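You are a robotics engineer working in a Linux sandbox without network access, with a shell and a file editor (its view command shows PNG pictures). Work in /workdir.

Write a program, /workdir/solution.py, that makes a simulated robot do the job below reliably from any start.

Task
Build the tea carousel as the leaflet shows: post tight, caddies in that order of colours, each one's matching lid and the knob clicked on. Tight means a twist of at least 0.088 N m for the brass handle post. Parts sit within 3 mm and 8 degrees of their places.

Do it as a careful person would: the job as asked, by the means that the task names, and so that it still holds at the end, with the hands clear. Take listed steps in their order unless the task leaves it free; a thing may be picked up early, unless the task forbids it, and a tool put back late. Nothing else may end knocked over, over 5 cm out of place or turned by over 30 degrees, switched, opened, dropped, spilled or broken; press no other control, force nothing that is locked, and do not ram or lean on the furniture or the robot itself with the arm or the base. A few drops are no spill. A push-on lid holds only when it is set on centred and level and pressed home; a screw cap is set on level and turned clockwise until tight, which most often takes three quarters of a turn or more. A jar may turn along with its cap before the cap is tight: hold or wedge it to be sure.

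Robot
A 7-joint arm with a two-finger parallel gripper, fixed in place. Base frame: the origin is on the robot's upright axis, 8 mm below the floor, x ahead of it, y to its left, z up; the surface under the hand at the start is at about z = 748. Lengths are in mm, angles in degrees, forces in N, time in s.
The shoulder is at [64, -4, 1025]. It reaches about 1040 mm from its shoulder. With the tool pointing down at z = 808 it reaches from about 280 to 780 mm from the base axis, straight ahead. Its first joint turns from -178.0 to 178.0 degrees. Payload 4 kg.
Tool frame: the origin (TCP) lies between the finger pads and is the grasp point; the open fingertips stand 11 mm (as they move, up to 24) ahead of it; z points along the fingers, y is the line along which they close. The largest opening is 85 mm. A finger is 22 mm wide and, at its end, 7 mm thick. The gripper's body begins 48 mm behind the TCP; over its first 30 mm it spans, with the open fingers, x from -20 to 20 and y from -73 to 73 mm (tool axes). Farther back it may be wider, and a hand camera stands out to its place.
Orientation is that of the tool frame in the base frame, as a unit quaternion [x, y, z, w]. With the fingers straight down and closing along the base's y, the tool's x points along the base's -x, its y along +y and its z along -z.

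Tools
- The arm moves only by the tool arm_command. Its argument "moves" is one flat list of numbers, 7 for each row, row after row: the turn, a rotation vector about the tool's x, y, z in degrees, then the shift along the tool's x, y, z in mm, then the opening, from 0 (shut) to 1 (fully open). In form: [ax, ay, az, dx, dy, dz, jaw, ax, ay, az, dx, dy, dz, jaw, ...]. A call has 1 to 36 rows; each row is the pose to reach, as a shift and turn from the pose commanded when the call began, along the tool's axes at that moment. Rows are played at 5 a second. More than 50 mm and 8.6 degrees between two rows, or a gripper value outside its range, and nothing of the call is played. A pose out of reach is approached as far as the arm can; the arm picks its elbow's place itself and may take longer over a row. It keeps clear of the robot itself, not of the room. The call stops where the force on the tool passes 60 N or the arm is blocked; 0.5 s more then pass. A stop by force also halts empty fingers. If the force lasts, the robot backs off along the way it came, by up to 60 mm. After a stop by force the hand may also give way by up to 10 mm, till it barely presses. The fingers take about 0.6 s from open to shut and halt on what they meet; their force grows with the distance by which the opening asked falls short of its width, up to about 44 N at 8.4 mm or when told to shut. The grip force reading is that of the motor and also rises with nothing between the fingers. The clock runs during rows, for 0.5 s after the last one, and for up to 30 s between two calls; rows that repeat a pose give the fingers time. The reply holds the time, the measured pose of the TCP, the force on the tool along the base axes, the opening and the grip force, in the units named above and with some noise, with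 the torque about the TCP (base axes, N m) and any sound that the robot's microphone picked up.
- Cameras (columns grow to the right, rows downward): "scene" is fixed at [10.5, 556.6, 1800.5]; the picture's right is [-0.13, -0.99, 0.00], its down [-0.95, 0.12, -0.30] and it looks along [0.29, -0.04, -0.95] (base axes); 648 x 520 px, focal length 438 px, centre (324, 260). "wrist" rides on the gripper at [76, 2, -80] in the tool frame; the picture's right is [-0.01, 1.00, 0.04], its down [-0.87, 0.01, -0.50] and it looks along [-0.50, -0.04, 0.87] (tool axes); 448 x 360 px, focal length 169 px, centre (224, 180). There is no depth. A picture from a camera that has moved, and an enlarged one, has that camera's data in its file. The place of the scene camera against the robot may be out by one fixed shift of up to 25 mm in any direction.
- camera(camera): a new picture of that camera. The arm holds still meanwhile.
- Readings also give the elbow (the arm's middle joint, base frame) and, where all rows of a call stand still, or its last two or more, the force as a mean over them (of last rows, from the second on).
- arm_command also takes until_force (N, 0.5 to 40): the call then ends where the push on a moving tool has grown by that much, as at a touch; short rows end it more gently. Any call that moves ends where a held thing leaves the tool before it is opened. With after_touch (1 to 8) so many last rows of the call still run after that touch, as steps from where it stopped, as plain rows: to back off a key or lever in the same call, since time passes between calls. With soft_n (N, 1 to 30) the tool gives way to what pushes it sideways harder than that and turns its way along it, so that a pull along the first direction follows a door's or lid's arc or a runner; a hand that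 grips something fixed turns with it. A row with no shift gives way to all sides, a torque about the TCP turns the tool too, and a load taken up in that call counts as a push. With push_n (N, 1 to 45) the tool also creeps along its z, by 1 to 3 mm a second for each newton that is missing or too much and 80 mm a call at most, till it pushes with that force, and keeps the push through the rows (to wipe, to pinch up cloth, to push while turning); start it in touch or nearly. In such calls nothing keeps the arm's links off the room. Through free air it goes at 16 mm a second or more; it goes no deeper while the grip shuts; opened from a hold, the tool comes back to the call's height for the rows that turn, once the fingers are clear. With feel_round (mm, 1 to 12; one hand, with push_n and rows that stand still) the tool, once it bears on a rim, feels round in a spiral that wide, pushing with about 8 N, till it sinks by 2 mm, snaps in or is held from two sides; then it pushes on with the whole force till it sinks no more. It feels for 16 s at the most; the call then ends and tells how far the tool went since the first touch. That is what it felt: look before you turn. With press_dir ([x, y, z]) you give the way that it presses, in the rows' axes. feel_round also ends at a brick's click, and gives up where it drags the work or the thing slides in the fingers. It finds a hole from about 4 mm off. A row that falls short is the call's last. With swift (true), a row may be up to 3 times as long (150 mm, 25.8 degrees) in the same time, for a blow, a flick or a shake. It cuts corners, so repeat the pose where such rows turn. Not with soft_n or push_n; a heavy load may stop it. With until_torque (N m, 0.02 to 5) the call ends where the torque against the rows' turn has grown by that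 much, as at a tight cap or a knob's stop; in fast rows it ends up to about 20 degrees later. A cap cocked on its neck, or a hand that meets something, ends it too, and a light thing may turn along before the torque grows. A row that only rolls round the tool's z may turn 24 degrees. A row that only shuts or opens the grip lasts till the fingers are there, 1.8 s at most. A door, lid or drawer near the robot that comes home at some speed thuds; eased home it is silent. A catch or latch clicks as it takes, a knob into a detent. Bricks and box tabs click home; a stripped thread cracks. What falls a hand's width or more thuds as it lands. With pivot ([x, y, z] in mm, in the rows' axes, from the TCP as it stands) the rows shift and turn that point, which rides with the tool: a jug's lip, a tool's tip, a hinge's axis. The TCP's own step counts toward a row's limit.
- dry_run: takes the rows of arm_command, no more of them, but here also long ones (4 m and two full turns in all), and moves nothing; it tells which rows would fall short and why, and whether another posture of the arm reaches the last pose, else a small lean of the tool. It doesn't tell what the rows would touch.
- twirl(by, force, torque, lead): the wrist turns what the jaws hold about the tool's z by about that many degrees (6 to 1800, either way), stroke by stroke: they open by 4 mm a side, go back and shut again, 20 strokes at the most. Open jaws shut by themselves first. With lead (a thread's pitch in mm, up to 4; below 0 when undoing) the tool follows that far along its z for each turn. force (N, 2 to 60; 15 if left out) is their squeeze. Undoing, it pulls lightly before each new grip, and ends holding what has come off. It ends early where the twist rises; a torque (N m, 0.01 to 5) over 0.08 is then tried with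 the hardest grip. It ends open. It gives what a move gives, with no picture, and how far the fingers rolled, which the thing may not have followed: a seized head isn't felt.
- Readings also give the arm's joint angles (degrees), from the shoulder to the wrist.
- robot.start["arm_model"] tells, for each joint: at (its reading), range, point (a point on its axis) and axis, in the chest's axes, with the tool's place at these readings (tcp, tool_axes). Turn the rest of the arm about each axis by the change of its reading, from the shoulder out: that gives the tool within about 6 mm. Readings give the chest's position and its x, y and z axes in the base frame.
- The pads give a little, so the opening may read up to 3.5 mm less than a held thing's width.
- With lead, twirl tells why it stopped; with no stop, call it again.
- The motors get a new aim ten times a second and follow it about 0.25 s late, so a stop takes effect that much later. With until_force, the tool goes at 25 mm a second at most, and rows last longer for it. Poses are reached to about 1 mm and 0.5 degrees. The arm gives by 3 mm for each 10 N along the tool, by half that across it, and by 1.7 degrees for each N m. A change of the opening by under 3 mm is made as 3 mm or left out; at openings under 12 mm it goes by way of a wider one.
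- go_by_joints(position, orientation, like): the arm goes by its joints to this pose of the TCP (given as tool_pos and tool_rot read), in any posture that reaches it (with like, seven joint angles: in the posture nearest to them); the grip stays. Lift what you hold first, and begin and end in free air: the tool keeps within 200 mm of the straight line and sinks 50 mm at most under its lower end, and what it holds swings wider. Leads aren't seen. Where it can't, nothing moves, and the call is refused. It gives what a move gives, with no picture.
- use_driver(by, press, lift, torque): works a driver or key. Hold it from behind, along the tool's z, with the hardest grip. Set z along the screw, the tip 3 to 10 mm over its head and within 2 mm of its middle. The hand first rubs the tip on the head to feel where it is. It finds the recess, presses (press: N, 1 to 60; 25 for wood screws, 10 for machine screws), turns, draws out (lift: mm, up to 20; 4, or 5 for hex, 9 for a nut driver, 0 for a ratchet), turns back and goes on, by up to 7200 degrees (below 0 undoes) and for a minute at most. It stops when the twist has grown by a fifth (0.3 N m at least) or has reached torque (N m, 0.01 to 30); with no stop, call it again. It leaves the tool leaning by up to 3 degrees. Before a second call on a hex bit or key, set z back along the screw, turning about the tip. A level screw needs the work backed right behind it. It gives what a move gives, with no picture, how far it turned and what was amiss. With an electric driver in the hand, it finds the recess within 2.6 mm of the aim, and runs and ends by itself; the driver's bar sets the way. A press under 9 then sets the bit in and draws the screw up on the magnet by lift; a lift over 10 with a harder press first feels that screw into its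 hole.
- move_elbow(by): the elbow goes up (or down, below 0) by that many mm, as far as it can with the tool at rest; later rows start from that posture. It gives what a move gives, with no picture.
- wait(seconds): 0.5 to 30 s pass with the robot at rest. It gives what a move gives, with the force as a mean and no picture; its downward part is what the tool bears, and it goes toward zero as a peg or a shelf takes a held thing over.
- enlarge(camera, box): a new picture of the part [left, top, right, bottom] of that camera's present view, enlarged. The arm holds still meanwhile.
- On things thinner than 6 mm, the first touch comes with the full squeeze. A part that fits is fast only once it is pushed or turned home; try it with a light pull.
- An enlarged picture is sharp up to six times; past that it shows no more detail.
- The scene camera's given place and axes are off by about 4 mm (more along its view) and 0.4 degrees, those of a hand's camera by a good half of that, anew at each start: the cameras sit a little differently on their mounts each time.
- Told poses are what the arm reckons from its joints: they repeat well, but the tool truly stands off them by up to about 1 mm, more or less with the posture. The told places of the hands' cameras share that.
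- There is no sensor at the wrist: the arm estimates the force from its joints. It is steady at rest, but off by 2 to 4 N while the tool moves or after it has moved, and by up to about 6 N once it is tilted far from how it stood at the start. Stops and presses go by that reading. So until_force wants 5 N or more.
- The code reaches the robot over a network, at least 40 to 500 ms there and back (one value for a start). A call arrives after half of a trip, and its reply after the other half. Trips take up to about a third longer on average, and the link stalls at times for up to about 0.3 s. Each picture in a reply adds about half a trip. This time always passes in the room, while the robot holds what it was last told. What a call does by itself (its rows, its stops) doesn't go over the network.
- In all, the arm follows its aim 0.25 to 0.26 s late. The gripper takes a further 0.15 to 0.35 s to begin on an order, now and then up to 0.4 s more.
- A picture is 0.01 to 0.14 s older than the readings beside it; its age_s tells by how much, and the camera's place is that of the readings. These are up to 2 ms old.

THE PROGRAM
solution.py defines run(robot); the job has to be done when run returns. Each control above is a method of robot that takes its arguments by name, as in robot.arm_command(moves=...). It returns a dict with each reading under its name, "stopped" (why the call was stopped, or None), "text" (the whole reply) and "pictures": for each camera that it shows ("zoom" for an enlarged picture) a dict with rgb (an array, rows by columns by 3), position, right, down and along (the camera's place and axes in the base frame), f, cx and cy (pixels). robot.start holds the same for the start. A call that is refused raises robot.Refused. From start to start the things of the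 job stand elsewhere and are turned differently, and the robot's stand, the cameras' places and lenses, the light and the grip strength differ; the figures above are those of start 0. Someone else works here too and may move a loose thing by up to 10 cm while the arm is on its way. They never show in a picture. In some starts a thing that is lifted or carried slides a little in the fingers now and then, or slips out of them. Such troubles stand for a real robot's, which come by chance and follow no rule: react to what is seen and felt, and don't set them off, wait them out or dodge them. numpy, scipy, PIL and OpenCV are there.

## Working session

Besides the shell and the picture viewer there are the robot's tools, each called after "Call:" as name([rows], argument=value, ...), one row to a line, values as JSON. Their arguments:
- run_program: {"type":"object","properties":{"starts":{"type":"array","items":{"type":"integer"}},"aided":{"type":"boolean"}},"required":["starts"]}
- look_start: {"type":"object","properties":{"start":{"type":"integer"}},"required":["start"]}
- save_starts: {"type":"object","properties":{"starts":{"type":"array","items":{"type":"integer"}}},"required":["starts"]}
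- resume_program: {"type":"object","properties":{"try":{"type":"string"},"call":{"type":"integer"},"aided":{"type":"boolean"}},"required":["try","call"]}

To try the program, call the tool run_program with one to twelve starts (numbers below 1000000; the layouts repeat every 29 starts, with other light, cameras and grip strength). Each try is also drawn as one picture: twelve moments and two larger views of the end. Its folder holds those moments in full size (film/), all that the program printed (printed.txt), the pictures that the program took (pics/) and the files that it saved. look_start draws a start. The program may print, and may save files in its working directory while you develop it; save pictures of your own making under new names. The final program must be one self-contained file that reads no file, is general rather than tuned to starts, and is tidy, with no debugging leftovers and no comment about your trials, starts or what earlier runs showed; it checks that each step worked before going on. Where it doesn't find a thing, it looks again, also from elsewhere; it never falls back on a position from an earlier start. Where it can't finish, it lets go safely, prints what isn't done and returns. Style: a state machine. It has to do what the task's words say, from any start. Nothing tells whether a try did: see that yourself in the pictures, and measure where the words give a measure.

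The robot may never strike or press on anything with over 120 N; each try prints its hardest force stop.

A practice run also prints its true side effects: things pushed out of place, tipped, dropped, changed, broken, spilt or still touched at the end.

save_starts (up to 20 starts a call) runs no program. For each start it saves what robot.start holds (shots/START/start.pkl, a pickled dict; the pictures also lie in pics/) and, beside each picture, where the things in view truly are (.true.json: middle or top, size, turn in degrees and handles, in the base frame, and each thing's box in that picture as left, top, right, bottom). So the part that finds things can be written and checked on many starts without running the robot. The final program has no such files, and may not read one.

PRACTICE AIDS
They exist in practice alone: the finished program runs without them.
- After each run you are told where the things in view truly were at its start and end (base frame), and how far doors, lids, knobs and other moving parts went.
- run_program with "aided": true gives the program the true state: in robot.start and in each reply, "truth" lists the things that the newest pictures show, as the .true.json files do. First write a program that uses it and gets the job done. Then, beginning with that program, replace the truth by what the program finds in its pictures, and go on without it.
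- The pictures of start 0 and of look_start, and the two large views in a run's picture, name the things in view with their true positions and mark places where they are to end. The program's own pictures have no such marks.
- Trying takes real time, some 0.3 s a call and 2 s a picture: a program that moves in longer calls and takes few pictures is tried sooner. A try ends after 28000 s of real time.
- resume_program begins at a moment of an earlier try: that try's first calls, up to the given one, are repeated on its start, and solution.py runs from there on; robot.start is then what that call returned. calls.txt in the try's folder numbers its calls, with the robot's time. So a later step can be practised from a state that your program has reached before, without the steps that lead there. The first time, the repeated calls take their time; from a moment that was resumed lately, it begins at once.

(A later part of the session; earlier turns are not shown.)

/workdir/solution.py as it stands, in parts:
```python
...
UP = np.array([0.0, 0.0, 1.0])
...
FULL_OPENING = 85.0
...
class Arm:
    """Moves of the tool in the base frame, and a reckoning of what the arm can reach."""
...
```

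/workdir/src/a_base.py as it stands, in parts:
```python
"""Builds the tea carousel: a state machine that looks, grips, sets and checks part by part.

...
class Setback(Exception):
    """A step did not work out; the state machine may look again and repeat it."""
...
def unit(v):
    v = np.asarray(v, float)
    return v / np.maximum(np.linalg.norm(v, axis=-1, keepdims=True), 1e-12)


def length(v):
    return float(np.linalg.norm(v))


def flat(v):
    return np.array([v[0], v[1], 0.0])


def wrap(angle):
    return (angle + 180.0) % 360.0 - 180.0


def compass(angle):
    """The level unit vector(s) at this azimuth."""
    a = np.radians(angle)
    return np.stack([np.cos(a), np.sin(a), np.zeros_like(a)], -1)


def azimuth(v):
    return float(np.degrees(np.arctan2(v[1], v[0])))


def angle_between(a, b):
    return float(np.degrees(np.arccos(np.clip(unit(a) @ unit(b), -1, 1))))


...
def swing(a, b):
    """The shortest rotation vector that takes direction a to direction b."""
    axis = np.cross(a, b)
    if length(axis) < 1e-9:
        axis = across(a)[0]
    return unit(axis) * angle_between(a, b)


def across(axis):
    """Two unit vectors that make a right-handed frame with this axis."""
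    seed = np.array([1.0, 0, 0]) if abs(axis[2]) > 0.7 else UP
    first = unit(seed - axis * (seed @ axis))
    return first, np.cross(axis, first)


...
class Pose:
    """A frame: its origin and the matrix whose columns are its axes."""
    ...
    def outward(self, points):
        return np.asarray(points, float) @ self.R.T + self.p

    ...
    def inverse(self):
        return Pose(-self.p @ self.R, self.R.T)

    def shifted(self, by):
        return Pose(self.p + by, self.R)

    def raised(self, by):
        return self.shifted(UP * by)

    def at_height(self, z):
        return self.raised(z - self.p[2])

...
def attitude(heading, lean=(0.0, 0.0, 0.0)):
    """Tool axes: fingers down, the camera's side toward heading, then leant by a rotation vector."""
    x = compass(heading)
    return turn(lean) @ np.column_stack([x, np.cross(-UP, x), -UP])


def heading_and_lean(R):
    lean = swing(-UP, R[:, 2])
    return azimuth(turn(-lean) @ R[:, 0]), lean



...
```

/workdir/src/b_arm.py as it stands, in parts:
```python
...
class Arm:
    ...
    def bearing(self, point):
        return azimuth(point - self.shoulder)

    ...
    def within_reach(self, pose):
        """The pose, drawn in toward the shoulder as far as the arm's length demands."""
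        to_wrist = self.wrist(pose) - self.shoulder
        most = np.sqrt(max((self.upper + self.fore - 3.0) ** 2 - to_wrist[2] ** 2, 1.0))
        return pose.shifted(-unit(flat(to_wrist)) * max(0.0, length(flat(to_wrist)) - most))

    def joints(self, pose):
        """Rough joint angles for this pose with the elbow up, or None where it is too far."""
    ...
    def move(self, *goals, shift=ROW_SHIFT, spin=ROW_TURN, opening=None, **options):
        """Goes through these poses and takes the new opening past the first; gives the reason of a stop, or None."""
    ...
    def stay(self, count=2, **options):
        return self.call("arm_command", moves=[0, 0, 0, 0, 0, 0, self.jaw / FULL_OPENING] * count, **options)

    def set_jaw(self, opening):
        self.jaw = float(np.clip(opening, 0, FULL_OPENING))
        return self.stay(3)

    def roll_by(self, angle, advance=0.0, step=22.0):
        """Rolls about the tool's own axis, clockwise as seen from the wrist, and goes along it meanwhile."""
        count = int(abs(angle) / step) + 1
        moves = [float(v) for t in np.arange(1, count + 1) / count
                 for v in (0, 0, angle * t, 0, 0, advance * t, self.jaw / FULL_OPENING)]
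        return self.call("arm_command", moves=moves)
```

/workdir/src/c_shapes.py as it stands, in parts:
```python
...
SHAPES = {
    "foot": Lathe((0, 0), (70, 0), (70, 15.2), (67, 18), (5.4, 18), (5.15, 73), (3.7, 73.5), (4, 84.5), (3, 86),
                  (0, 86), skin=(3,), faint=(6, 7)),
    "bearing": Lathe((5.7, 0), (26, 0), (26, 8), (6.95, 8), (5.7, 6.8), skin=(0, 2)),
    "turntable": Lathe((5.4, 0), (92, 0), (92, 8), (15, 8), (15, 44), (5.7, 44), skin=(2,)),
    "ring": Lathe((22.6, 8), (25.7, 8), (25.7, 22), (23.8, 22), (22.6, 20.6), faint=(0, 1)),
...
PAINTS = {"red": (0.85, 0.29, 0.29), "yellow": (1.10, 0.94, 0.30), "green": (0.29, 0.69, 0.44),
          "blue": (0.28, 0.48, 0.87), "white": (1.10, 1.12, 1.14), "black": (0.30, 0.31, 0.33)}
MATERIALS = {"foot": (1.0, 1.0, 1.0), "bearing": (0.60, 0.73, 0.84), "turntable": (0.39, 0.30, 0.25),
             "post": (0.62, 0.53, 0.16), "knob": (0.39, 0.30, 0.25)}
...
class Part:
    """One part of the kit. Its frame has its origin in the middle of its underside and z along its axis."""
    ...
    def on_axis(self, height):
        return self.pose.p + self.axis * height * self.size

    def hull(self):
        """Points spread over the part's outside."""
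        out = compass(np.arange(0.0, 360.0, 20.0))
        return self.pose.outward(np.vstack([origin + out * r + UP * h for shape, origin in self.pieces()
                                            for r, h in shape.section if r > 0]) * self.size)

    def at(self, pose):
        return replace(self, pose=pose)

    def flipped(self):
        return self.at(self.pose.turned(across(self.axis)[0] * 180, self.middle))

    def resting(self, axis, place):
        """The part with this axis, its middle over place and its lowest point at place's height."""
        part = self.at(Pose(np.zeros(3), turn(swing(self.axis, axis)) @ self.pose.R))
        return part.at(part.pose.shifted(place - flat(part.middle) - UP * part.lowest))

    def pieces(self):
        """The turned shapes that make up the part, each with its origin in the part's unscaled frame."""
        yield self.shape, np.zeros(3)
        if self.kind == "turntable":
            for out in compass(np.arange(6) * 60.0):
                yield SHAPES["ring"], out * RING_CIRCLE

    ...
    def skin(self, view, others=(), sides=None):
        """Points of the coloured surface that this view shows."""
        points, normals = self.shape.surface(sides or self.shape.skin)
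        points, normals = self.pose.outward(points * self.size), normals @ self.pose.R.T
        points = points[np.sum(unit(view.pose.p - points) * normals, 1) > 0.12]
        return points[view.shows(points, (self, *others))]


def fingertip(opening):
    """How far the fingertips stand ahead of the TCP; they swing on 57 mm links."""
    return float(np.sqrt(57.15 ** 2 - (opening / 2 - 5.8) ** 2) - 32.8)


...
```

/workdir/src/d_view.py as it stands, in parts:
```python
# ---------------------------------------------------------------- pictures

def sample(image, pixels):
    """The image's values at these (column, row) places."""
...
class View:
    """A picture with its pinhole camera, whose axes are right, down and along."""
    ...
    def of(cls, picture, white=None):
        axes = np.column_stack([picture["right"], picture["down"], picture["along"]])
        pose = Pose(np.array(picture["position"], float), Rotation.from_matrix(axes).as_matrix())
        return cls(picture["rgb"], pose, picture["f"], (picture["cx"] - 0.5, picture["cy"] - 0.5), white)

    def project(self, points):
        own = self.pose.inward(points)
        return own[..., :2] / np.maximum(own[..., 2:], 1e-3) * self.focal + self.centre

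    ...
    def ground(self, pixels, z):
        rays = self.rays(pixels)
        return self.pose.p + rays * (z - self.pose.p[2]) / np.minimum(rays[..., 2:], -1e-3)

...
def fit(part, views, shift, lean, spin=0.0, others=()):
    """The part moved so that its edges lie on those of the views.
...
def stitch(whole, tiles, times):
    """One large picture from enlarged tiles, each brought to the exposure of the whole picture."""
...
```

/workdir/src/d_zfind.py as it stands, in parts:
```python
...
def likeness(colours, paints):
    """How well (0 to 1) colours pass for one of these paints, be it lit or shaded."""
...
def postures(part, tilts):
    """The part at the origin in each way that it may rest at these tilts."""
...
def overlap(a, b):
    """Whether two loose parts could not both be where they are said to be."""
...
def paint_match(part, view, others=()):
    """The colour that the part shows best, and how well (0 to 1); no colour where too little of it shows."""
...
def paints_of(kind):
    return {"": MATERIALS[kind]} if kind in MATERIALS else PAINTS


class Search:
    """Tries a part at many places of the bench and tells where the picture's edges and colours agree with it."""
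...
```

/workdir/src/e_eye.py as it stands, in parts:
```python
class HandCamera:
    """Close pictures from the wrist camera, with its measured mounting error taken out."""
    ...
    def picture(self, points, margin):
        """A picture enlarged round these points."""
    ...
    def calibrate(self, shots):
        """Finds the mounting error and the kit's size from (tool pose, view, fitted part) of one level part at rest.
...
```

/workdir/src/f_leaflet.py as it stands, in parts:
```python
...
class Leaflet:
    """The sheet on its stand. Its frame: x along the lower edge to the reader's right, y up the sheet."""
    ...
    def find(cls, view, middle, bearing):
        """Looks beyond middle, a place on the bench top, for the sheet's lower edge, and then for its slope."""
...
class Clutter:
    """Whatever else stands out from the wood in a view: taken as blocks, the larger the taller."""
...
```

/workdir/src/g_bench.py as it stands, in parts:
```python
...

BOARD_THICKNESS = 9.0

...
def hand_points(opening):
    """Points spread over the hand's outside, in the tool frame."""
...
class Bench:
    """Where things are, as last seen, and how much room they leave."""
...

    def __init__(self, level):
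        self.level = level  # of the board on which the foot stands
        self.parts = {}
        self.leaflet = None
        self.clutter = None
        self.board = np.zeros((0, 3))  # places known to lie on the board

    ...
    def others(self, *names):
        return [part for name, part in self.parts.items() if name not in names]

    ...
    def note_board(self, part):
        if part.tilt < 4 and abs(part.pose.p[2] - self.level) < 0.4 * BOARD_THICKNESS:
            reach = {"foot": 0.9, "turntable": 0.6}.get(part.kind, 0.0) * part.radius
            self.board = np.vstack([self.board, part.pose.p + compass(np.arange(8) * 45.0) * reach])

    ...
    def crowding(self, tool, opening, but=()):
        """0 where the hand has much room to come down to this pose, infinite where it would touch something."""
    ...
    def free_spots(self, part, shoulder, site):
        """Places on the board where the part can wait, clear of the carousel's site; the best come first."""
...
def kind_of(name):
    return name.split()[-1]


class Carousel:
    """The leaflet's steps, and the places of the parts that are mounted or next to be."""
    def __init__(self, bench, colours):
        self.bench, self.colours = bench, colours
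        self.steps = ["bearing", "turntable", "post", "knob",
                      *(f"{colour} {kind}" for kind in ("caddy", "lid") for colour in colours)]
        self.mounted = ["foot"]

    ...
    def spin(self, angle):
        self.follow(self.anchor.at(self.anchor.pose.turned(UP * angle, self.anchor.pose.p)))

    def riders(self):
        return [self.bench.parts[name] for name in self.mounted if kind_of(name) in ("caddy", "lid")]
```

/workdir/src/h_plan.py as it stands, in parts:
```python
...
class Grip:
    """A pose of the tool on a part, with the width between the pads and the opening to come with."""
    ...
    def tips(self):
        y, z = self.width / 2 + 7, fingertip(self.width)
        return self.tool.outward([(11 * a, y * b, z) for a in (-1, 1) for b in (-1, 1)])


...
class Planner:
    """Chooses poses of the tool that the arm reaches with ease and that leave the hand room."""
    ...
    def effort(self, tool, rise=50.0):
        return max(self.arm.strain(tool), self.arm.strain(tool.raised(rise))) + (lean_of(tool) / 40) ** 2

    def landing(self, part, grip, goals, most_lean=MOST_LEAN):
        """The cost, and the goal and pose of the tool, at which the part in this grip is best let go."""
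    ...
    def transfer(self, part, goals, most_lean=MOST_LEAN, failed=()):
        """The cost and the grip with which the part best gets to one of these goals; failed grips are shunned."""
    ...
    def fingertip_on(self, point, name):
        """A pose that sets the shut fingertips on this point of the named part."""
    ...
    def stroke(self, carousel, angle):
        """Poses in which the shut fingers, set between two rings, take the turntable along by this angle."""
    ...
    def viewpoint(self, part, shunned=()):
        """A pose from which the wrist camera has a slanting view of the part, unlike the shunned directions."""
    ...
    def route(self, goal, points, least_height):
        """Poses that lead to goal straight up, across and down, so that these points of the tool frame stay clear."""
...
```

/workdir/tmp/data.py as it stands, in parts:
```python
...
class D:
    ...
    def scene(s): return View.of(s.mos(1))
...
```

```bash
cd /workdir && cat > tmp/ed.py <<'EOF'
def sub(path, old, new):
    path='/workdir/'+path
    s=open(path).read(); assert s.count(old)==1,(path,old,s.count(old)); open(path,'w').write(s.replace(old,new))
def between(path, start, end, new):
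    path='/workdir/'+path
    s=open(path).read(); assert s.count(start)==1,(path,start,s.count(start)); a=s.index(start); b=s.index(end,a+1) if end else len(s)
    open(path,'w').write(s[:a]+new+s[b:])
EOF
python3 - <<'EOF'
exec(open('/workdir/tmp/ed.py').read())
sub('src/c_shapes.py','''        out = compass(np.arange(0.0, 360.0, 20.0))
        return self.pose.outward(np.vstack([origin + out * r + UP * h for shape, origin in self.pieces()
                                            for r, h in shape.section if r > 0]) * self.size)
''','''        circles = [origin + compass(np.arange(0.0, 360.0, 20.0 if r < 40 else 6.0)) * r + UP * h
                   for shape, origin in self.pieces() for r, h in shape.section if r > 0]
        return self.pose.outward(np.vstack(circles) * self.size)
''')
EOF
cat > src/i_hand.py <<'EOF'

# ---------------------------------------------------------------- what the hand does

TOUCH = 7.0
ARM_GIVE = 0.3  # mm for each N along the tool
HARDEST_PRESS = 47.0
TIGHT = 0.088


class Hand:
    """Grips, carries, sets, presses and twists, and keeps track of what it holds."""

    def __init__(self, arm, planner, bench):
        self.arm, self.planner, self.bench = arm, planner, bench
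        self.load = None  # the held part, posed in the tool frame
        self.load_width = 0.0

    @property
    def held(self):
        return self.load.at(self.arm.pose @ self.load.pose)

    @held.setter
    def held(self, part):
        self.load = part.at(self.arm.pose.inverse() @ part.pose)

    @property
    def grip(self):
        return Grip(self.arm.pose, self.load_width)

    @property
    def has_hold(self):
        return self.load is not None and self.arm.width > 4.0

    def travel(self, goal, opening=None):
        """Goes to goal over all that is in the way: high when empty, as low as is safe with a load."""
        points = np.vstack([hand_points(round(width)) for width in {self.arm.width, opening or self.arm.width}])
        if self.load:
            points = np.vstack([points, self.load.hull()])
        self.arm.go(*self.planner.route(goal, points, 20.0 if self.load else 80.0), opening=opening)

    def feel_down(self, goal, speed=2.5):
        """Moves to goal or to the first touch; gives how far above goal it ended."""
        self.arm.move(goal, shift=speed, until_force=TOUCH)
        if self.load and not self.has_hold:
            raise Setback(f"the {self.load.name} slipped out of the fingers")
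        return self.arm.pose.p[2] - goal.p[2]

    def close_on(self, grip, name):
        """Comes down round a part and shuts the fingers on it."""
        if self.feel_down(grip.tool, 4.8) > 0.8 and self.feel_down(grip.tool) > 0.8:
            raise Setback(f"the fingers met something beside the {name}")
        self.arm.move(grip.tool)
        self.arm.set_jaw(0)
        if abs(self.arm.width - grip.width) > 4.0:
            raise Setback(f"the fingers did not get hold of the {name}")

    def take(self, part, grip):
        self.close_on(grip, part.name)
        self.held, self.load_width = part, self.arm.width
        del self.bench.parts[part.name]
        self.arm.go(self.arm.pose.raised(25), shift=10)

    def tool_for(self, place, like):
        """The pose of the tool, turned much like that one, which has the held part in this place."""
        R = turn(swing(like.R @ self.load.axis, place.axis)) @ like.R
        return Pose(place.pose.p - R @ self.load.pose.p, R)

    def slide_on(self, seat, joint):
        """Lowers the held part into its seat, and feels for the opening where it meets a rim."""
        arm, home = self.arm, self.tool_for(seat, self.arm.pose)
        entry, rest = joint.entry * seat.size, joint.proud * seat.size
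        arm.go(home.raised(entry + 4))
        for _ in range(4):
            if self.feel_down(home.raised(rest - 4), 2.5 if entry < 20 else 4.0) < 7.0:
                return
            arm.stay(6, push_n=9, feel_round=3, press_dir=[float(v) for v in -arm.pose.R[2]])
            home = home.shifted(flat(arm.pose.p - home.p))
            arm.move(arm.pose.raised(9 * ARM_GIVE))
        raise Setback(f"the {seat.name} does not go on")

    def set_down(self, goal, tool):
        """Puts the held part down on the board."""
        self.travel(tool.raised(25))
        if self.feel_down(tool.raised(-BOARD_THICKNESS - 4)) > BOARD_THICKNESS + 12:
            raise Setback(f"something is in the way of the {goal.name}")
        self.let_go()

    def let_go(self):
        """Opens a little and draws the fingers off the part."""
        part, self.load = self.held, None
        self.bench.add(part)
        self.draw_off(part.hull()[:, 2].max())

    def draw_off(self, top):
        self.arm.set_jaw(self.arm.width + RELEASE_PLAY)
        grip = Grip(self.arm.pose, self.arm.width)
        rise = max(top + 12 - grip.tips()[:, 2].min(), 12.0)
        self.arm.move(self.arm.within_reach(grip.tool.shifted(grip.way_out * rise)), shift=12)

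    def press_home(self, part):
        """Presses the part's top with the shut fingers, harder and harder, till it clicks."""
        arm, tool = self.arm, self.planner.fingertip_on(part.on_axis(part.shape.height), part.name)
        if tool is None:
            raise Setback(f"the {part.name} is out of reach")
        self.travel(tool.raised(20), opening=0.0)
        arm.set_jaw(0)
        idle = arm.force[2]
        self.feel_down(tool.raised(-5))
        while not arm.clicked and arm.force[2] - idle < HARDEST_PRESS and arm.pose.p[2] > tool.p[2] - 10:
            if arm.move(arm.pose.raised(-5 * ARM_GIVE)):
                break
        arm.move(arm.pose.raised(max(arm.force[2] - idle, 0) * ARM_GIVE + 4), shift=4)
        arm.go(tool.raised(20))

    def screw_stroke(self, post):
        """Takes the post from above and turns it clockwise as far as the wrist goes."""
        self.grip_post(post, 135)
        self.arm.roll_by(min(self.arm.roll + 160, 290), advance=0.6)
        self.arm.set_jaw(self.arm.width + 10)

    def tighten(self, post):
        """Twists the post while pressing the foot onto the board; gives the twist that was held against it."""
        arm = self.arm

        def mean_twist():
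            readings = []
            for _ in range(4):
                arm.roll_by(7.0)
                readings.append(arm.twist)
            return np.mean(readings)

        self.grip_post(post, 15)
        arm.stay(6, push_n=16)
        held = mean_twist()
        arm.move(arm.pose.raised(max(arm.force[2], 0) * ARM_GIVE))
        arm.set_jaw(arm.width + 10)
        return float(held - mean_twist())

    def grip_post(self, post, heading):
        hold = HOLDS["post"][0]
        width = hold.diameter * post.size
        tool = Pose(post.on_axis(hold.height) + UP * (fingertip(width) - hold.depth),
                    attitude(self.arm.bearing(post.pose.p) + heading))
        if length(tool.p - self.arm.pose.p) > 5:
            self.travel(self.arm.within_reach(tool.raised(65)), opening=width + 14)
            self.arm.go(tool.raised(50))
        else:
            self.arm.roll_by(np.clip(self.arm.joints(self.arm.pose)[6] - heading, self.arm.roll - 165, 300))
        self.close_on(Grip(Pose(tool.p, attitude(heading_and_lean(self.arm.pose.R)[0])), width), "post")

    def sweep(self, arc):
        """Sets the shut fingers down at the first of these poses, follows them, and rises again."""
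        self.travel(arc[0].raised(70), opening=0.0)
        self.arm.set_jaw(0)
        if self.feel_down(arc[0], 4.8) > 2:
            raise Setback("the fingers met something between the rings")
        self.arm.move(*arc[1:], shift=6, spin=4, until_force=12)
        self.arm.move(self.arm.pose.raised(70), shift=20)

EOF
cat > src/j_look.py <<'EOF'

# ---------------------------------------------------------------- looking round

SURE, CREDIBLE = 0.5, 0.3  # qualities of a close fit
TILTS = {"foot": [0], "turntable": [0], "bearing": [0, 16], "post": [95, 84, 105, 0], "knob": [0, 18, 90, 180],
         "caddy": [0, 18, 90, 55, 180], "lid": [0, 17, 180, 90]}
SIZES = np.arange(0.82, 1.21, 0.02)


def evidence(part):
    """The length of the edges that a picture bears out, less what chance would give."""
    return (part.quality - 0.25) * part.outline_seen


def try_fit(part, view, others, shift, lean, spin=0.0):
    """Like fit, but a part that is out of sight comes back with no quality."""
    try:
        return fit(part, [view], shift, lean, spin, others)
    except Setback:
        return replace(part, quality=0.0, outline_seen=1e4)


def marble_white(foot, view):
    return np.percentile(sample(view.rgb, view.project(foot.skin(view))), 65, axis=0)


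class Lookout:
    """Finds things roughly in the scene camera's picture and closely with the wrist camera."""

    # For measuring the kit: heading, lean sideways, distance, and how far off the picture's middle the foot is seen.
    ROUND = ((90, 0, 360, 0.45), (90, 30, 240, 0.15), (0, 15, 420, 0), (0, 0, 190, 0), (-90, 0, 360, -0.45),
             (-90, 30, 240, -0.15))

    def __init__(self, hand, eye):
        self.hand, self.eye, self.arm, self.bench, self.planner = hand, eye, hand.arm, hand.bench, hand.planner
        self.scene = View.of(self.arm.robot.start["pictures"]["scene"])
        self.scene_error, self.scene_white = np.zeros(3), None
        self.middle = self.scene.ground(self.scene.centre, self.bench.level)
        self.size = 1.0

    def overview(self):
        """Swings the arm aside, takes a fine picture with the scene camera, and swings back."""
        arm, robot, ahead = self.arm, self.arm.robot, self.arm.bearing(self.middle)

        def folded(bearing):
            return Pose(flat(arm.shoulder) + compass(bearing) * 285 + UP * (self.bench.level + 345),
                        attitude(bearing + 90))

        aside = max((ahead - 90, ahead + 90), key=lambda bearing: length(folded(bearing).p - self.scene.pose.p))
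        way = np.linspace(ahead + wrap(arm.bearing(arm.pose.p) - ahead), aside, 4)
        arm.move(arm.within_reach(arm.pose.at_height(max(arm.pose.p[2], self.bench.level + 240))),
                 *map(folded, way[1:]))
        whole = robot.camera(camera="scene")["pictures"]["scene"]
        rows, columns = np.array(whole["rgb"].shape[:2]) / 3
        boxes = [[float(v) for v in (i * columns, j * rows, (i + 1) * columns, (j + 1) * rows)]
                 for j in range(3) for i in range(3)]
        tiles = [robot.enlarge(camera="scene", box=box)["pictures"]["zoom"] for box in boxes]
        arm.move(folded((aside + ahead) / 2))
        self.scene = View.of(stitch(whole, tiles, 3), self.scene_white)
        self.scene.pose = self.scene.pose.shifted(self.scene_error)

    def look_at(self, part, margin, shunned=()):
        tool = self.planner.viewpoint(part, shunned)
        if tool is None:
            return None
        self.hand.travel(tool, FULL_OPENING)
        return self.eye.picture(part.hull(), margin)

    def searches(self, thorough):
        """The scene camera's picture to search in; if thorough, then the wrist camera's, place by place."""
        leaflet, ahead = self.bench.leaflet, compass(self.arm.bearing(self.middle))
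        screens = [replace(leaflet, pose=leaflet.pose.shifted(leaflet.pose.R[:, 1] * 75))] if leaflet else []
        middle = flat(self.middle) + UP * (self.bench.level - BOARD_THICKNESS / 2)
        yield Search(self.scene, middle, 560, screens)
        for along, out in product((0, 180, 360, -180, -360), (-100, 70)) if thorough else ():
            place = middle + np.cross(ahead, UP) * along + ahead * out
            view = self.look_at(Part("plate", Pose(place, np.eye(3)), 1.5), 25)
            if view:
                yield Search(view, place, 140, screens)

    def feet(self, search, level):
        """Likely poses of the foot while its size is unknown, best first."""
        models = [Part("foot", Pose(UP * (level - search.places[0, 0, 2]), np.eye(3)), size) for size in SIZES]
        fits = [try_fit(guess, search.view, (), (2, 2, 4), 0.5)
                for guess in search.guesses(models, [MATERIALS["foot"]])[:3]]
        return sorted((foot for foot in fits if foot.quality > 0.25), key=lambda foot: -foot.quality)

    def measure_kit(self, thorough):
        """Finds the foot, and from views round it the kit's size and the errors of both cameras."""
        self.overview()
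        rough = next((foot for search in self.searches(thorough) for foot in self.feet(search, self.bench.level)), None)
        if rough is None:
            raise Setback("the foot is not in sight")
        foot, shots = rough, []
        for heading, lean, distance, off in self.ROUND:
            heading += self.arm.bearing(foot.pose.p)
            R = attitude(heading, np.cross(compass(heading), UP) * lean)
            sight = self.eye.told.p + distance * unit([-0.27, off, 1])
            self.arm.move(self.arm.within_reach(Pose(foot.on_axis(30) - R @ sight, R)), opening=FULL_OPENING)
            doubt = 25 if shots else 60
            view = self.eye.picture(foot.hull(), doubt)
            found = self.feet(Search(view, flat(foot.pose.p) + UP * self.bench.level, doubt), self.bench.level)
            if not found:
                raise Setback("the foot is not where it was seen")
            foot = found[0]
            shots.append((self.arm.pose, view, foot))
        foot, _ = self.eye.calibrate(shots)
        for tool, view, _ in shots:
            view.pose = self.eye.place(tool)
        foot, disagreement = self.eye.calibrate([(tool, view, fit(foot, [view], 0.7, 0.2)) for tool, view, _ in shots])
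        seen = max((try_fit(foot.at(foot.pose.shifted([x, y, 0])), self.scene, (), (8, 8, 20), 0.3)
                    for x, y in product((-15, 0, 15), repeat=2)), key=evidence)
        seen = try_fit(seen, self.scene, (), (3, 3, 12), 0.3)
        if disagreement > 0.6 or (seen.quality < 0.25 and not thorough):
            raise Setback("the views of the foot disagree")
        self.eye.white = np.median([marble_white(foot, view) for _, view, _ in shots], 0)
        if seen.quality >= 0.25:
            self.scene_error, self.scene_white = foot.pose.p - seen.pose.p, marble_white(seen, self.scene)
            self.scene.pose, self.scene.white = self.scene.pose.shifted(self.scene_error), self.scene_white
        self.middle, self.size, self.bench.level = foot.pose.p, foot.size, float(foot.pose.p[2])
        self.bench.add(foot)
        self.bench.note_board(foot)

    def leaflet_views(self):
        yield self.scene
        out = compass(self.arm.bearing(self.middle))
        for sideways, height in ((0, 230), (-90, 210), (90, 210)):
            tool = Pose(self.middle + np.cross(UP, out) * sideways + UP * height,
                        attitude(azimuth(out), np.cross(out, UP) * 35))
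            self.hand.travel(tool, FULL_OPENING)
            yield self.eye.picture(self.bench.leaflet.hull() if self.bench.leaflet else self.middle + out * 250,
                                   20 if self.bench.leaflet else 300)

    def read_leaflet(self):
        for view in self.leaflet_views():
            self.bench.leaflet = self.bench.leaflet or Leaflet.find(view, self.middle - UP * BOARD_THICKNESS,
                                                                    self.arm.bearing(self.middle))
            colours = self.bench.leaflet and self.bench.leaflet.read(view)
            if colours:
                return colours
        raise Setback("the leaflet cannot be read")

    def match(self, guess, view, shift, lean):
        """The part near this guess that the view bears out best, either way up, with its colour."""
        around = self.bench.around(guess)
        starts = [guess] if guess.kind in ("foot", "turntable", "bearing") else [guess, guess.flipped()]
        lean = min(lean, 1.5) if guess.radius > 50 else lean
        fits = [try_fit(try_fit(start, view, around, shift, lean, 4), view, around, 1, lean / 4, 1) for start in starts]
        part = max(fits, key=lambda found: evidence(found) - 25 * (found.tilt > 140))
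        part.colour, paint = paint_match(part, view, around)
        part.quality *= min(1.0, 0.5 + 2.5 * paint) * (part.colour in paints_of(part.kind))
        return part

    def identify(self, guess, view):
        """The part of the guess's kind that the view shows at about that place, however it lies."""
        part = self.match(guess, view, (2.5, 2.5, 4), 7)
        if part.quality < SURE:
            level = max(guess.lowest, self.bench.level - BOARD_THICKNESS / 2)
            search, paints = Search(view, flat(guess.middle) + UP * level, 36), paints_of(guess.kind).values()
            guesses = [other for tilt in TILTS[guess.kind]
                       for other in search.guesses(postures(guess, [tilt]), paints, self.bench.around(guess))[:1]]
            part = max([part, *(self.match(other, view, (2, 2, 4), 8) for other in guesses)], key=evidence)
        return part

    def inspect(self, guess):
        """The part that close pictures show at the place of this guess, or None."""
        sights = []
        while len(sights) < 2:
            view = self.look_at(guess, 32, sights)
            if view is None:
                return None
            sights.append(view.pose.R[:, 2])
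            part = self.identify(guess, view)
            if part.quality < 0.7 * CREDIBLE:
                return None
            agrees = len(sights) > 1 and length(part.middle - guess.middle) < 4 and part.quality > CREDIBLE
            if agrees or (part.quality > SURE and (part.tilt < 4 or len(sights) > 1)):
                return part
            guess = replace(part, colour=guess.colour)
        return None

    def missing(self, kind):
        return {colour: paint for colour, paint in paints_of(kind).items()
                if f"{colour} {kind}".strip() not in self.bench.parts}

    def forget_moved(self, names):
        """Forgets those of these parts that the scene camera no longer shows in their places."""
        for name in names:
            part, around = self.bench.parts[name], self.bench.around(self.bench.parts[name])
            seen = try_fit(part, self.scene, around, 2, 1, 1)
            if seen.quality < 0.25 or paint_match(seen, self.scene, around)[1] < 0.1:
                del self.bench.parts[name]
                yield part

    def register(self, guess):
        """Inspects a guess and notes the part found there, if it is a new one."""
        if any(overlap(guess, other) for other in self.bench.others()):
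            return False
        part = self.inspect(replace(guess, colour=""))
        if part is None or any(overlap(part, other) for other in self.bench.others()):
            return False
        self.bench.add(part)
        self.bench.note_board(part)
        return True

    def find_missing(self, thorough):
        """Looks for the parts whose places are unknown: first as they mostly rest, then in other ways."""
        kinds = ("turntable", "caddy", "lid", "bearing", "knob", "post", "foot")
        for search in self.searches(thorough):
            for rank, kind in product(range(5), kinds):
                if self.missing(kind) and rank < len(TILTS[kind]):
                    models = postures(Part(kind, Pose(np.zeros(3), np.eye(3)), self.size), [TILTS[kind][rank]])
                    guesses = search.guesses(models, self.missing(kind).values(), self.bench.others())
                    for guess in guesses[:len(self.missing(kind)) + 1 + thorough]:
                        if self.missing(kind) and guess.quality > (0.12 if kind == "post" else 0.33):
                            self.register(guess)
            if not any(map(self.missing, kinds)):
                break
        self.bench.clutter = Clutter(self.scene, self.middle - UP * BOARD_THICKNESS,
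                                     [self.bench.leaflet, *self.bench.others()])

    def refit(self, part, view, shift, lean, spin=0.0):
        """A part whose pose is about known, fitted to this view; the guess is widened once if that goes badly."""
        held = [self.hand.held] if self.hand.load and self.hand.load.name != part.name else []
        around = self.bench.around(part) + held
        found = try_fit(part, view, around, shift, lean, spin)
        if found.quality < SURE:
            wide = try_fit(part, view, around, 3 * np.array(shift), 3 * lean, 3 * spin)
            wide = try_fit(wide, view, around, shift, lean, spin)
            found = wide if wide.quality > found.quality + 0.04 else found
        if found.quality < CREDIBLE:
            raise Setback(f"the {part.name} is not where it was expected")
        return found

    def glance(self, part, shift, lean, spin=0.0):
        """Fits a part to a picture taken from where the hand is."""
        return self.refit(part, self.eye.picture(part.hull(), 12), shift, lean, spin)

    def follow(self, carousel):
        """Brings the carousel's place and turn up to date."""
        anchor = carousel.anchor
        view = self.look_at(anchor, 15)
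        if view is None:
            raise Setback("the carousel is out of reach")
        trials = []
        for angle in (0, -20, 20) if anchor.kind == "turntable" else (0,):
            carousel.follow(anchor)
            carousel.spin(angle)
            for spread in (3.0, 0.7):
                carousel.follow(try_fit(carousel.anchor, view, self.bench.around(anchor), spread, 0.2, 2.5 * spread))
            trials.append(carousel.anchor)
            if carousel.anchor.quality > SURE:
                break
        best = max(trials, key=lambda trial: trial.quality)
        carousel.follow(best if best.quality > CREDIBLE else anchor)
        if best.quality <= CREDIBLE:
            raise Setback("the carousel is not where it was")
        if carousel.riders():
            merits = []
            for _ in range(6):
                merits.append(sum(likeness(view.colours(rider.skin(view, self.bench.around(rider))),
                                           [PAINTS[rider.colour]]).sum() for rider in carousel.riders()))
                carousel.spin(60)
            carousel.spin(60 * np.argmax(merits) * (max(merits) > 2 * merits[0] + 40))

EOF
cat > src/k_job.py <<'EOF'

# ---------------------------------------------------------------- the state machine

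class State(Enum):
    MEASURE = auto()    # find the foot, the kit's size and the cameras' errors
    READ = auto()       # read the order of colours off the leaflet
    SEARCH = auto()     # find the parts whose places are unknown
    CHOOSE = auto()     # decide what is to be done next
    TURN = auto()       # turn the turntable till the next ring is handy
    PICK = auto()
    PUT_ASIDE = auto()  # put the held part on the board, to make room or to grip it anew
    MOUNT = auto()
    CHECK = auto()      # see that the part sits in its place
    SCREW = auto()
    PRESS = auto()
    RECOVER = auto()    # after a setback: free the hand and look again
    REVIEW = auto()     # look the finished carousel over
    RETIRE = auto()     # let go, take the hand away and report
    END = auto()


MOST_TRIES = 7
EASY_REACH = 680.0  # from the shoulder's axis, for an upright tool over the post


class Job:
    """Each state has a method of its name, which gives the next state or raises a Setback."""

    def __init__(self, robot):
        self.robot = robot
        self.arm = Arm(robot)
        self.eye = HandCamera(self.arm)
        self.bench = Bench(level=self.arm.pose.p[2] - 300.0 + BOARD_THICKNESS)
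        self.planner = Planner(self.arm, self.eye, self.bench)
        self.hand = Hand(self.arm, self.planner, self.bench)
        self.lookout = Lookout(self.hand, self.eye)
        self.carousel = None
        self.site = None      # where the foot is to stand
        self.name = "foot"    # the part in work
        self.goals = []       # where it may be put aside; none if it is to be mounted
        self.done = []
        self.tries = Counter()
        self.failed_grips = []
        self.scene_is_fresh = True

    def run(self):
        state = State.MEASURE
        while state is not State.END:
            try:
                state = getattr(self, state.name.lower())()
            except (Setback, self.robot.Refused) as setback:
                print(f"Setback in {state.name} ({self.name}): {setback}")
                self.tries[self.name] += 1
                state = State.RECOVER if self.tries[self.name] < MOST_TRIES else State.RETIRE

    def count(self, what, most):
        self.tries[self.name, what] += 1
        if self.tries[self.name, what] > most:
            raise Setback(f"no headway with {what}")

    def measure(self):
        self.lookout.measure_kit(thorough=self.tries["foot"] > 1)
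        return State.READ

    def read(self):
        self.name = "leaflet"
        self.carousel = Carousel(self.bench, self.lookout.read_leaflet())
        print("Colours, clockwise from above:", ", ".join(self.carousel.colours))
        return State.SEARCH

    def search(self):
        if not self.scene_is_fresh:
            self.lookout.overview()
            for part in list(self.lookout.forget_moved(set(self.bench.parts) - set(self.carousel.mounted))):
                self.lookout.register(part)
        self.scene_is_fresh = False
        self.tries[self.name, "searching"] += 1
        self.lookout.find_missing(thorough=self.tries[self.name, "searching"] > 1)
        if self.name in self.bench.parts:
            self.tries[self.name, "searching"] = 0
        return State.CHOOSE if self.tries[self.name, "searching"] < 3 else State.RETIRE

    def choose(self):
        carousel = self.carousel
        self.name, self.goals = next((name for name in carousel.steps if name not in self.done), None), []
        if self.name is None:
            return State.REVIEW
        if "foot" not in self.bench.parts:
            self.name = "foot"
        if self.name not in self.bench.parts:
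            return State.SEARCH
        if self.name in carousel.mounted:
            return State.CHECK
        self.site = carousel.anchor.pose.p
        if "turntable" not in carousel.mounted:
            self.make_room()
        elif kind_of(self.name) in ("caddy", "lid"):
            if not carousel.riders():
                carousel.spin(60 * round(wrap(self.ring_heading() - 110) / -60))
            if self.turn_needed():
                return State.TURN
        return State.PICK

    def make_room(self):
        """Turns first to parts that the turntable would cover, and then to a foot that stands too far off."""
        foot = self.bench.parts["foot"]
        away = flat(foot.pose.p - self.arm.shoulder)
        if length(away) > EASY_REACH + 8 and self.name == "bearing":
            self.site = foot.pose.p - unit(away) * (length(away) - EASY_REACH + 5)
            self.name, self.goals = "foot", [foot.at(Pose(self.site, foot.pose.R))]
        rim = SHAPES["turntable"].radius * foot.size
        for part in self.bench.others("turntable", "bearing", *self.carousel.mounted):
            if np.linalg.norm((part.hull() - self.site)[:, :2], axis=1).min() < rim + 6:
                self.name, self.goals = part.name, self.waiting_places(part, [UP])

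    def waiting_places(self, part, axes):
        """The part on free spots of the board, with these axes, in which x is the way from the robot."""
        places = []
        for spot, axis in product(self.bench.free_spots(part, self.arm.shoulder, self.site), axes):
            axis = turn(UP * self.arm.bearing(spot)) @ axis
            places.append(part.at(Pose(spot, np.column_stack([*across(axis), axis]))).resting(axis, spot))
        return places

    def ring_heading(self):
        """Which way the ring in work lies from the post; 0 is straight away from the robot."""
        centre = self.carousel.anchor.pose.p
        return wrap(azimuth(self.carousel.seat(self.name).pose.p - centre) - self.arm.bearing(centre))

    def turn_needed(self):
        """The least turn of the turntable that brings the ring in work within easy reach."""
        centre, seat = self.carousel.anchor.pose.p, self.carousel.seat(self.name)
        out = unit(flat(seat.pose.p - centre))
        tools = [Pose(flat(seat.pose.p) + UP * (centre[2] + 75), attitude(azimuth(out), np.cross(UP, out) * lean))
                 for lean in (0, 10)]

        def trouble(angle):
            poses = [tool.turned(UP * angle, centre) for tool in tools]
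            return max(self.planner.effort(pose) + self.bench.crowding(pose, 55, self.bench.parts) for pose in poses)

        troubles = {angle: trouble(angle) for angle in range(-190, 191, 10)}
        if troubles[0] < min(troubles.values()) + 0.5:
            return 0
        return min(range(-180, 181, 10), key=lambda a: max(troubles[a - 10], troubles[a + 10]) + abs(a) / 150)

    def turn(self):
        self.count("turning", 6)
        angle = self.turn_needed()
        arc = next(filter(None, (self.planner.stroke(self.carousel, np.clip(angle, -most, most))
                                 for most in (90, 60, 30))), None)
        if arc is None:
            raise Setback("the turntable cannot be turned")
        self.hand.sweep(arc)
        self.carousel.spin(wrap(azimuth(arc[-1].R[:, 0]) - azimuth(arc[0].R[:, 0])) - 4 * np.sign(angle))
        self.lookout.follow(self.carousel)
        return State.CHOOSE

    def plan_grip(self, part):
        """A grip that gets the part to its goal or, failing that, into a better posture on a free spot."""
        lying = [turn(np.cross(UP, way) * (95 if part.kind == "post" else 90)) @ UP
                 for way in compass(np.array([115.0, -115.0]))]
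        best = self.planner.transfer(part, self.goals or [self.carousel.seat(part.name)],
                                     MOST_LEAN if self.goals else 32, self.failed_grips)
        for detour, axes in ((5.0, [UP]), (8.0, lying))[:(part.radius < 50) * (1 + (part.tilt > 40))]:
            if best[0] > detour:
                goals = self.waiting_places(part, axes)
                cost, grip = self.planner.transfer(part, goals, MOST_LEAN, self.failed_grips)
                if cost + detour - 2 < best[0]:
                    best, self.goals = (cost + detour - 2, grip), goals
        return best[1]

    def pick(self):
        self.count("picking", 3 * MOST_TRIES)
        part = self.bench.parts[self.name]
        grip = self.plan_grip(part)
        if grip is None:
            raise Setback(f"there is no way to grip the {part.name}")
        rise = max(part.hull()[:, 2].max() + 20, self.bench.level + 70) - grip.tips()[:, 2].min()
        self.hand.travel(self.arm.within_reach(grip.tool.shifted(grip.way_out * rise)), grip.opening)
        seen = self.lookout.glance(part, 1.2, 0.4 if part.tilt < 4 else 2, 1)
        self.bench.add(seen)
        if length(seen.middle - part.middle) > 3 or angle_between(seen.axis, part.axis) > 5:
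            return State.CHOOSE
        grip.tool = grip.tool.turned(swing(part.axis, seen.axis), part.middle).shifted(seen.middle - part.middle)
        self.failed_grips.append(grip)
        self.hand.take(seen, grip)
        self.failed_grips.clear()
        return State.PUT_ASIDE if self.goals else State.MOUNT

    def look_in_hand(self):
        self.hand.held = self.lookout.glance(self.hand.held, 1.5, 2, 1)

    def put_aside(self):
        self.look_in_hand()
        _, way = self.planner.landing(self.hand.held, self.hand.grip, self.goals)
        if way is None:
            raise Setback(f"the {self.name} has shifted in the fingers")
        self.hand.set_down(*way)
        self.look_again()
        return State.CHOOSE

    def look_again(self):
        """Renews what is known of the loose part in work."""
        if self.name in self.bench.parts and self.name not in self.carousel.mounted[1:]:
            self.lookout.register(self.bench.parts.pop(self.name))

    def mount(self):
        hand, joint, seat = self.hand, JOINTS[kind_of(self.name)], self.carousel.seat(self.name)
        self.look_in_hand()
        _, way = self.planner.landing(hand.held, hand.grip, [seat], 40)
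        if way is None:
            raise Setback(f"the {self.name} has shifted in the fingers")
        hand.travel(way[1].raised(joint.entry * seat.size + 18))
        view = self.eye.picture(np.vstack([hand.held.hull(), seat.hull()]), 25)
        hand.held = self.lookout.refit(hand.held, view, 1.0, 1.5, 1)
        if self.name != "turntable":
            base = self.lookout.refit(self.carousel.base(self.name), view, (1.2, 1.2, 0.6), 0.3, 1.5)
            seat = self.carousel.seat(self.name, base)
        self.arm.clicked = False
        hand.slide_on(seat, joint)
        hand.let_go()
        self.carousel.mounted.append(self.name)
        return State.CHECK

    def is_seated(self, name):
        """Whether a picture from where the hand is shows the part in its place."""
        seat = self.carousel.seat(name)
        try:
            part = self.lookout.glance(seat, 1.2, 1.5, 1)
        except Setback:
            return False
        off = part.pose.p - seat.pose.p - UP * JOINTS[seat.kind].proud * (name not in self.done)
        return length(off) < 3 and part.tilt < 5

    def verify(self, name):
        """Looks from up to two sides; a part that is not in its place counts as loose again."""
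        sights = []
        while len(sights) < 2:
            tool = self.planner.viewpoint(self.carousel.seat(name), sights)
            self.hand.travel(tool or self.arm.pose, FULL_OPENING)
            if self.is_seated(name):
                return
            sights.append(self.eye.place(self.arm.pose).R[:, 2])
        self.name = name
        self.carousel.mounted.remove(name)
        self.done = [other for other in self.done if other != name]
        raise Setback(f"the {name} does not sit in its place")

    def check(self):
        self.lookout.follow(self.carousel)
        if not self.is_seated(self.name):
            self.verify(self.name)
        if self.name == "post":
            return State.SCREW
        return State.PRESS if JOINTS[kind_of(self.name)].proud else self.tick_off()

    def tick_off(self):
        self.done.append(self.name)
        return State.CHOOSE

    def screw(self):
        """Turns the post till the foot and the turntable go along with it, and then tightens it."""
        for _ in range(9):
            self.hand.screw_stroke(self.bench.parts["post"])
            if self.turntable_went_along():
                break
        twist = self.hand.tighten(self.bench.parts["post"])
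        went_along = self.turntable_went_along()
        self.hand.draw_off(self.bench.parts["post"].on_axis(SHAPES["post"].height)[2])
        if twist < TIGHT or not (went_along or twist > 2 * TIGHT):
            raise Setback(f"the post took a twist of only {twist:.2f} N m")
        print(f"The post took a twist of {twist:.2f} N m.")
        self.lookout.follow(self.carousel)
        return self.tick_off()

    def turntable_went_along(self):
        before = self.carousel.anchor
        view, around = self.eye.picture(before.hull(), 5), self.bench.around(before)
        after = max((try_fit(before.at(before.pose.turned(UP * angle, before.pose.p)), view, around, 1.0, 0.2, 5)
                     for angle in (0, -15, -30, -45)), key=evidence)
        turned = wrap(azimuth(after.pose.R[:, 0]) - azimuth(before.pose.R[:, 0]))
        self.carousel.spin(turned)
        return abs(wrap(6 * turned)) / 6 > 5

    def press(self):
        if not self.arm.clicked:
            self.hand.press_home(self.bench.parts[self.name])
        if not self.arm.clicked:
            self.carousel.mounted.remove(self.name)
            raise Setback(f"the {self.name} did not click on")
        self.lookout.follow(self.carousel)
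        return self.tick_off()

    def free_hand(self):
        """Puts down what the hand holds, as it lies in the fingers, and brings the hand up."""
        hand = self.hand
        if hand.has_hold:
            self.arm.move(self.arm.within_reach(self.arm.pose.raised(20)), shift=10)
            axes = [turn(UP * roll) @ hand.held.axis for roll in range(0, 360, 60)] if hand.held.tilt > 60 else []
            _, way = self.planner.landing(hand.held, hand.grip, self.waiting_places(hand.held, [UP, *axes]))
            if way is None:
                raise Setback(f"there is no free place for the {hand.load.name}")
            hand.set_down(*way)
        else:
            if hand.load:
                self.bench.add(hand.held.resting(hand.held.axis, flat(hand.held.middle) + UP * self.bench.level))
            hand.load = None
            hand.draw_off(max(self.arm.pose.p[2], self.bench.level + 70))

    def recover(self):
        self.free_hand()
        if self.carousel is None:
            return State.READ if self.bench.parts else State.MEASURE
        self.look_again()
        if self.carousel.mounted != ["foot"]:
            self.lookout.follow(self.carousel)
        elif "foot" in self.bench.parts:
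            self.lookout.register(self.bench.parts.pop("foot"))
        return State.CHOOSE

    def review(self):
        self.name = "carousel"
        self.lookout.follow(self.carousel)
        for name in self.carousel.steps:
            if kind_of(name) in ("knob", "lid") and not self.is_seated(name):
                self.verify(name)
        return State.RETIRE

    def retire(self):
        arm, hand = self.arm, self.hand
        try:
            self.free_hand()
        except (Setback, self.robot.Refused):
            arm.move(arm.pose.at_height(self.bench.level), shift=4, until_force=TOUCH)
            hand.draw_off(arm.pose.p[2] + 40)
        arm.move(arm.within_reach(arm.pose.at_height(max(arm.pose.p[2], self.bench.level + 300))))
        steps = self.carousel.steps if self.carousel else ["the whole carousel"]
        undone = [name for name in steps if name not in self.done]
        print("Not done: " + ", ".join(undone) if undone else "The carousel is built.")
        return State.END


def run(robot):
    Job(robot).run()
EOF
grep -h 'tool_pos' -r shots/*/start.pkl -c | head -1; python3 - <<'EOF'
import pickle,json,glob
for i in [0,1,2,3,4,5,6,7,8,9,10,11,12,15]:
    s=pickle.load(open(f'/workdir/shots/{i}/start.pkl','rb'))
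    f=[t for t in json.load(open(f'/workdir/shots/{i}/pics/000_scene.true.json'))['things'] if 'foot' in t['name']]
    print(i,s['tool_pos'],f and f[0]['foot_top_z'][0],[round(q) for q in s['joint angles']])
print(s.keys())
EOF
```

```text
2
0 [340.3, 308.3, 1049.6] 757.0 [47, 15, -1, 88, 0, 77, 132]
1 [327.2, 323.1, 1095.1] 757.0 [50, 15, 0, 80, 0, 85, 130]
2 [273.2, 375.9, 1064.0] 741.0 [60, 17, 0, 83, 0, 80, 120]
3 [437.5, 142.6, 1063.1] 740.0 [-22, 24, -63, 87, 21, 82, 138]
4 [433.9, 167.8, 1026.1] 749.0 [-5, 20, -40, 91, 13, 74, 143]
5 [206.0, 464.3, 999.5] 750.0 [72, 26, 0, 81, 0, 73, 108]
6 [350.0, 275.2, 1030.1] 744.0 [37, 14, -8, 93, 2, 73, 135]
7 [359.5, 285.6, 1033.3] 749.0 [39, 16, -5, 90, 1, 74, 135]
8 [294.6, 353.2, 1061.2] 749.0 [54, 16, -3, 85, 1, 79, 123]
9 [365.0, 361.5, 992.4] 746.0 [45, 25, -7, 84, 3, 71, 128]
10 [449.6, 97.1, 1107.8] 757.0 [-30, 24, -68, 80, 22, 91, 144]
11 [437.0, 68.5, 1060.4] 740.0 [-39, 23, -70, 91, 22, 81, 147]
12 [256.9, 381.1, 1056.4] 742.0 [62, 17, -1, 85, 0, 79, 117]
15 [-36.0, 457.8, 1020.2] 750.0 [94, 24, -12, 82, 5, 75, 74]
dict_keys(['stopped', 'text', 't', 'tool_pos', 'tool_rot', 'force', 'moment', 'gripper_width', 'gripper_force', 'joint angles', 'elbow', 'chest position', 'chest axes', 'pictures', 'arm_model'])
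```

```bash
cd /workdir && python3 - <<'EOF'
exec(open('/workdir/tmp/ed.py').read())
sub('src/k_job.py','Bench(level=self.arm.pose.p[2] - 300.0 + BOARD_THICKNESS)','Bench()')
sub('src/g_bench.py','''    def __init__(self, level):
        self.level = level  # of the board on which the foot stands''','''    def __init__(self):
        self.level = TOLD_LEVEL  # of the board on which the foot stands; measured before anything is touched''')
sub('src/g_bench.py','BOARD_THICKNESS = 9.0','TOLD_LEVEL = 748.0\nBOARD_THICKNESS = 9.0')
EOF
cat > tmp/t17.py <<'EOF'
exec(open('/workdir/tmp/data.py').read())
import time
for i in map(int,sys.argv[1:]):
    d=D(i); v=d.scene(); t=time.time(); L=Lookout.__new__(Lookout)
    mid=v.ground(v.centre,748-4.5); S=Search(v,mid,560); F=L.feet(S,748)
    true=Part('foot',Pose(d.cp,np.eye(3)),d.cs)
    print(i,'white',(v.white/marble_white(F[0],v)).round(2),f'{time.time()-t:.0f}s',[((f.pose.p-d.cp).round().tolist(),round(f.size-d.cs,2),round(f.quality,2)) for f in F],end=' | ')
    foot=F[0]; shots=[]; err=d.eye.error; d.eye.error=np.zeros(6); t=time.time()
    for p in d.shots():
        w=d.hand(p); G=L.feet(Search(w,flat(foot.pose.p)+UP*748,25 if shots else 60),748)
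        if not G: print('none',end=' '); continue
        foot=G[0]; shots.append((p['tool'],w,foot)); print(round(foot.quality,2),end=' ')
    foot,r=d.eye.calibrate(shots)
    for tool,w,_ in shots: w.pose=d.eye.place(tool)
    foot,r2=d.eye.calibrate([(tool,w,fit(foot,[w],.7,.2)) for tool,w,_ in shots])
    print(f'{time.time()-t:.0f}s',round(r,2),round(r2,2),(foot.pose.p-d.cp).round(1),round(foot.size-d.cs,3),flush=True)
EOF
tmp/par tmp/t17.py
```

```text
0 white [1.12 1.15 1.23] 29s [([-14.0, -6.0, -12.0], np.float64(0.02), 0.58)] | 0.62 0.64 0.71 0.62 0.61 0.65 4s 0.2 0.18 [-0.   0.   0.1] -0.0
1 white [1.15 1.13 1.11] 27s [([25.0, -8.0, -19.0], np.float64(0.02), 0.62)] | 0.64 0.72 0.77 0.68 0.63 0.65 4s 0.17 0.16 [-0.  -0.   0.1] -0.0
2 white [1.07 1.06 1.08] 30s [([-17.0, -13.0, 3.0], np.float64(-0.0), 0.66)] | 0.63 0.68 0.74 0.67 0.61 0.67 4s 0.19 0.18 [ 0.  -0.   0.1] -0.0
3 white [1.11 1.06 1.09] 33s [([13.0, -19.0, 2.0], np.float64(0.0), 0.66)] | 0.65 0.71 0.77 0.67 0.65 0.68 5s 0.18 0.17 [-0.  -0.   0.1] -0.0
4 white [1.03 1.02 1.03] 33s [([7.0, 22.0, -6.0], np.float64(0.01), 0.59)] | 0.6 0.65 0.72 0.65 0.58 0.61 5s 0.18 0.17 [ 0.  -0.   0.1] 0.0
5 white [1.08 1.06 1.04] 29s [([26.0, 6.0, -12.0], np.float64(0.03), 0.49)] | 0.6 0.64 0.71 0.63 0.59 0.66 5s 0.19 0.17 [ 0.  -0.   0.1] -0.0
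6 white [1.07 1.05 1.05] 38s [([-17.0, -2.0, -2.0], np.float64(0.0), 0.67)] | 0.66 0.74 0.8 0.7 0.66 0.76 5s 0.14 0.14 [-0.  -0.   0.1] 0.0
7 white [1.14 1.11 1.08] 27s [([-10.0, -4.0, 2.0], np.float64(-0.01), 0.69)] | 0.61 0.64 0.72 0.63 0.59 0.63 4s 0.26 0.25 [ 0.  -0.   0.1] -0.0
8 white [1.09 1.06 1.04] 32s [([-22.0, 2.0, -11.0], np.float64(0.01), 0.73)] | 0.7 0.72 0.82 0.7 0.64 0.74 4s 0.16 0.15 [ 0.  -0.   0.1] 0.0
9 white [1.   0.99 0.97] 34s [([23.0, -7.0, -5.0], np.float64(0.01), 0.64)] | 0.54 0.61 0.7 0.58 0.56 0.6 5s 0.2 0.19 [ 0.  -0.   0.1] -0.0
10 white [0.97 0.99 0.99] 26s [([15.0, 1.0, -15.0], np.float64(0.02), 0.57)] | 0.58 0.61 none none 0.57 0.6 4s 0.12 0.11 [ 0.1 -0.2  0.1] -0.002
11 white [1.03 1.01 1.04] 37s [([-5.0, -23.0, 10.0], np.float64(-0.01), 0.63)] | 0.68 0.71 0.8 0.7 0.68 0.73 5s 0.12 0.11 [-0.  -0.   0.1] -0.0
12 white [1.09 1.09 1.09] 29s [([8.0, -14.0, 6.0], np.float64(-0.01), 0.66)] | 0.67 0.69 0.78 0.7 0.63 0.68 5s 0.22 0.21 [ 0.  -0.   0.1] -0.0
15 white [1.12 1.11 1.08] 33s [([-10.0, 5.0, -15.0], np.float64(0.02), 0.68)] | 0.56 0.63 none 0.43 0.55 0.63 4s 0.85 0.25 [ 0.2 -0.1  0.2] 0.001
```

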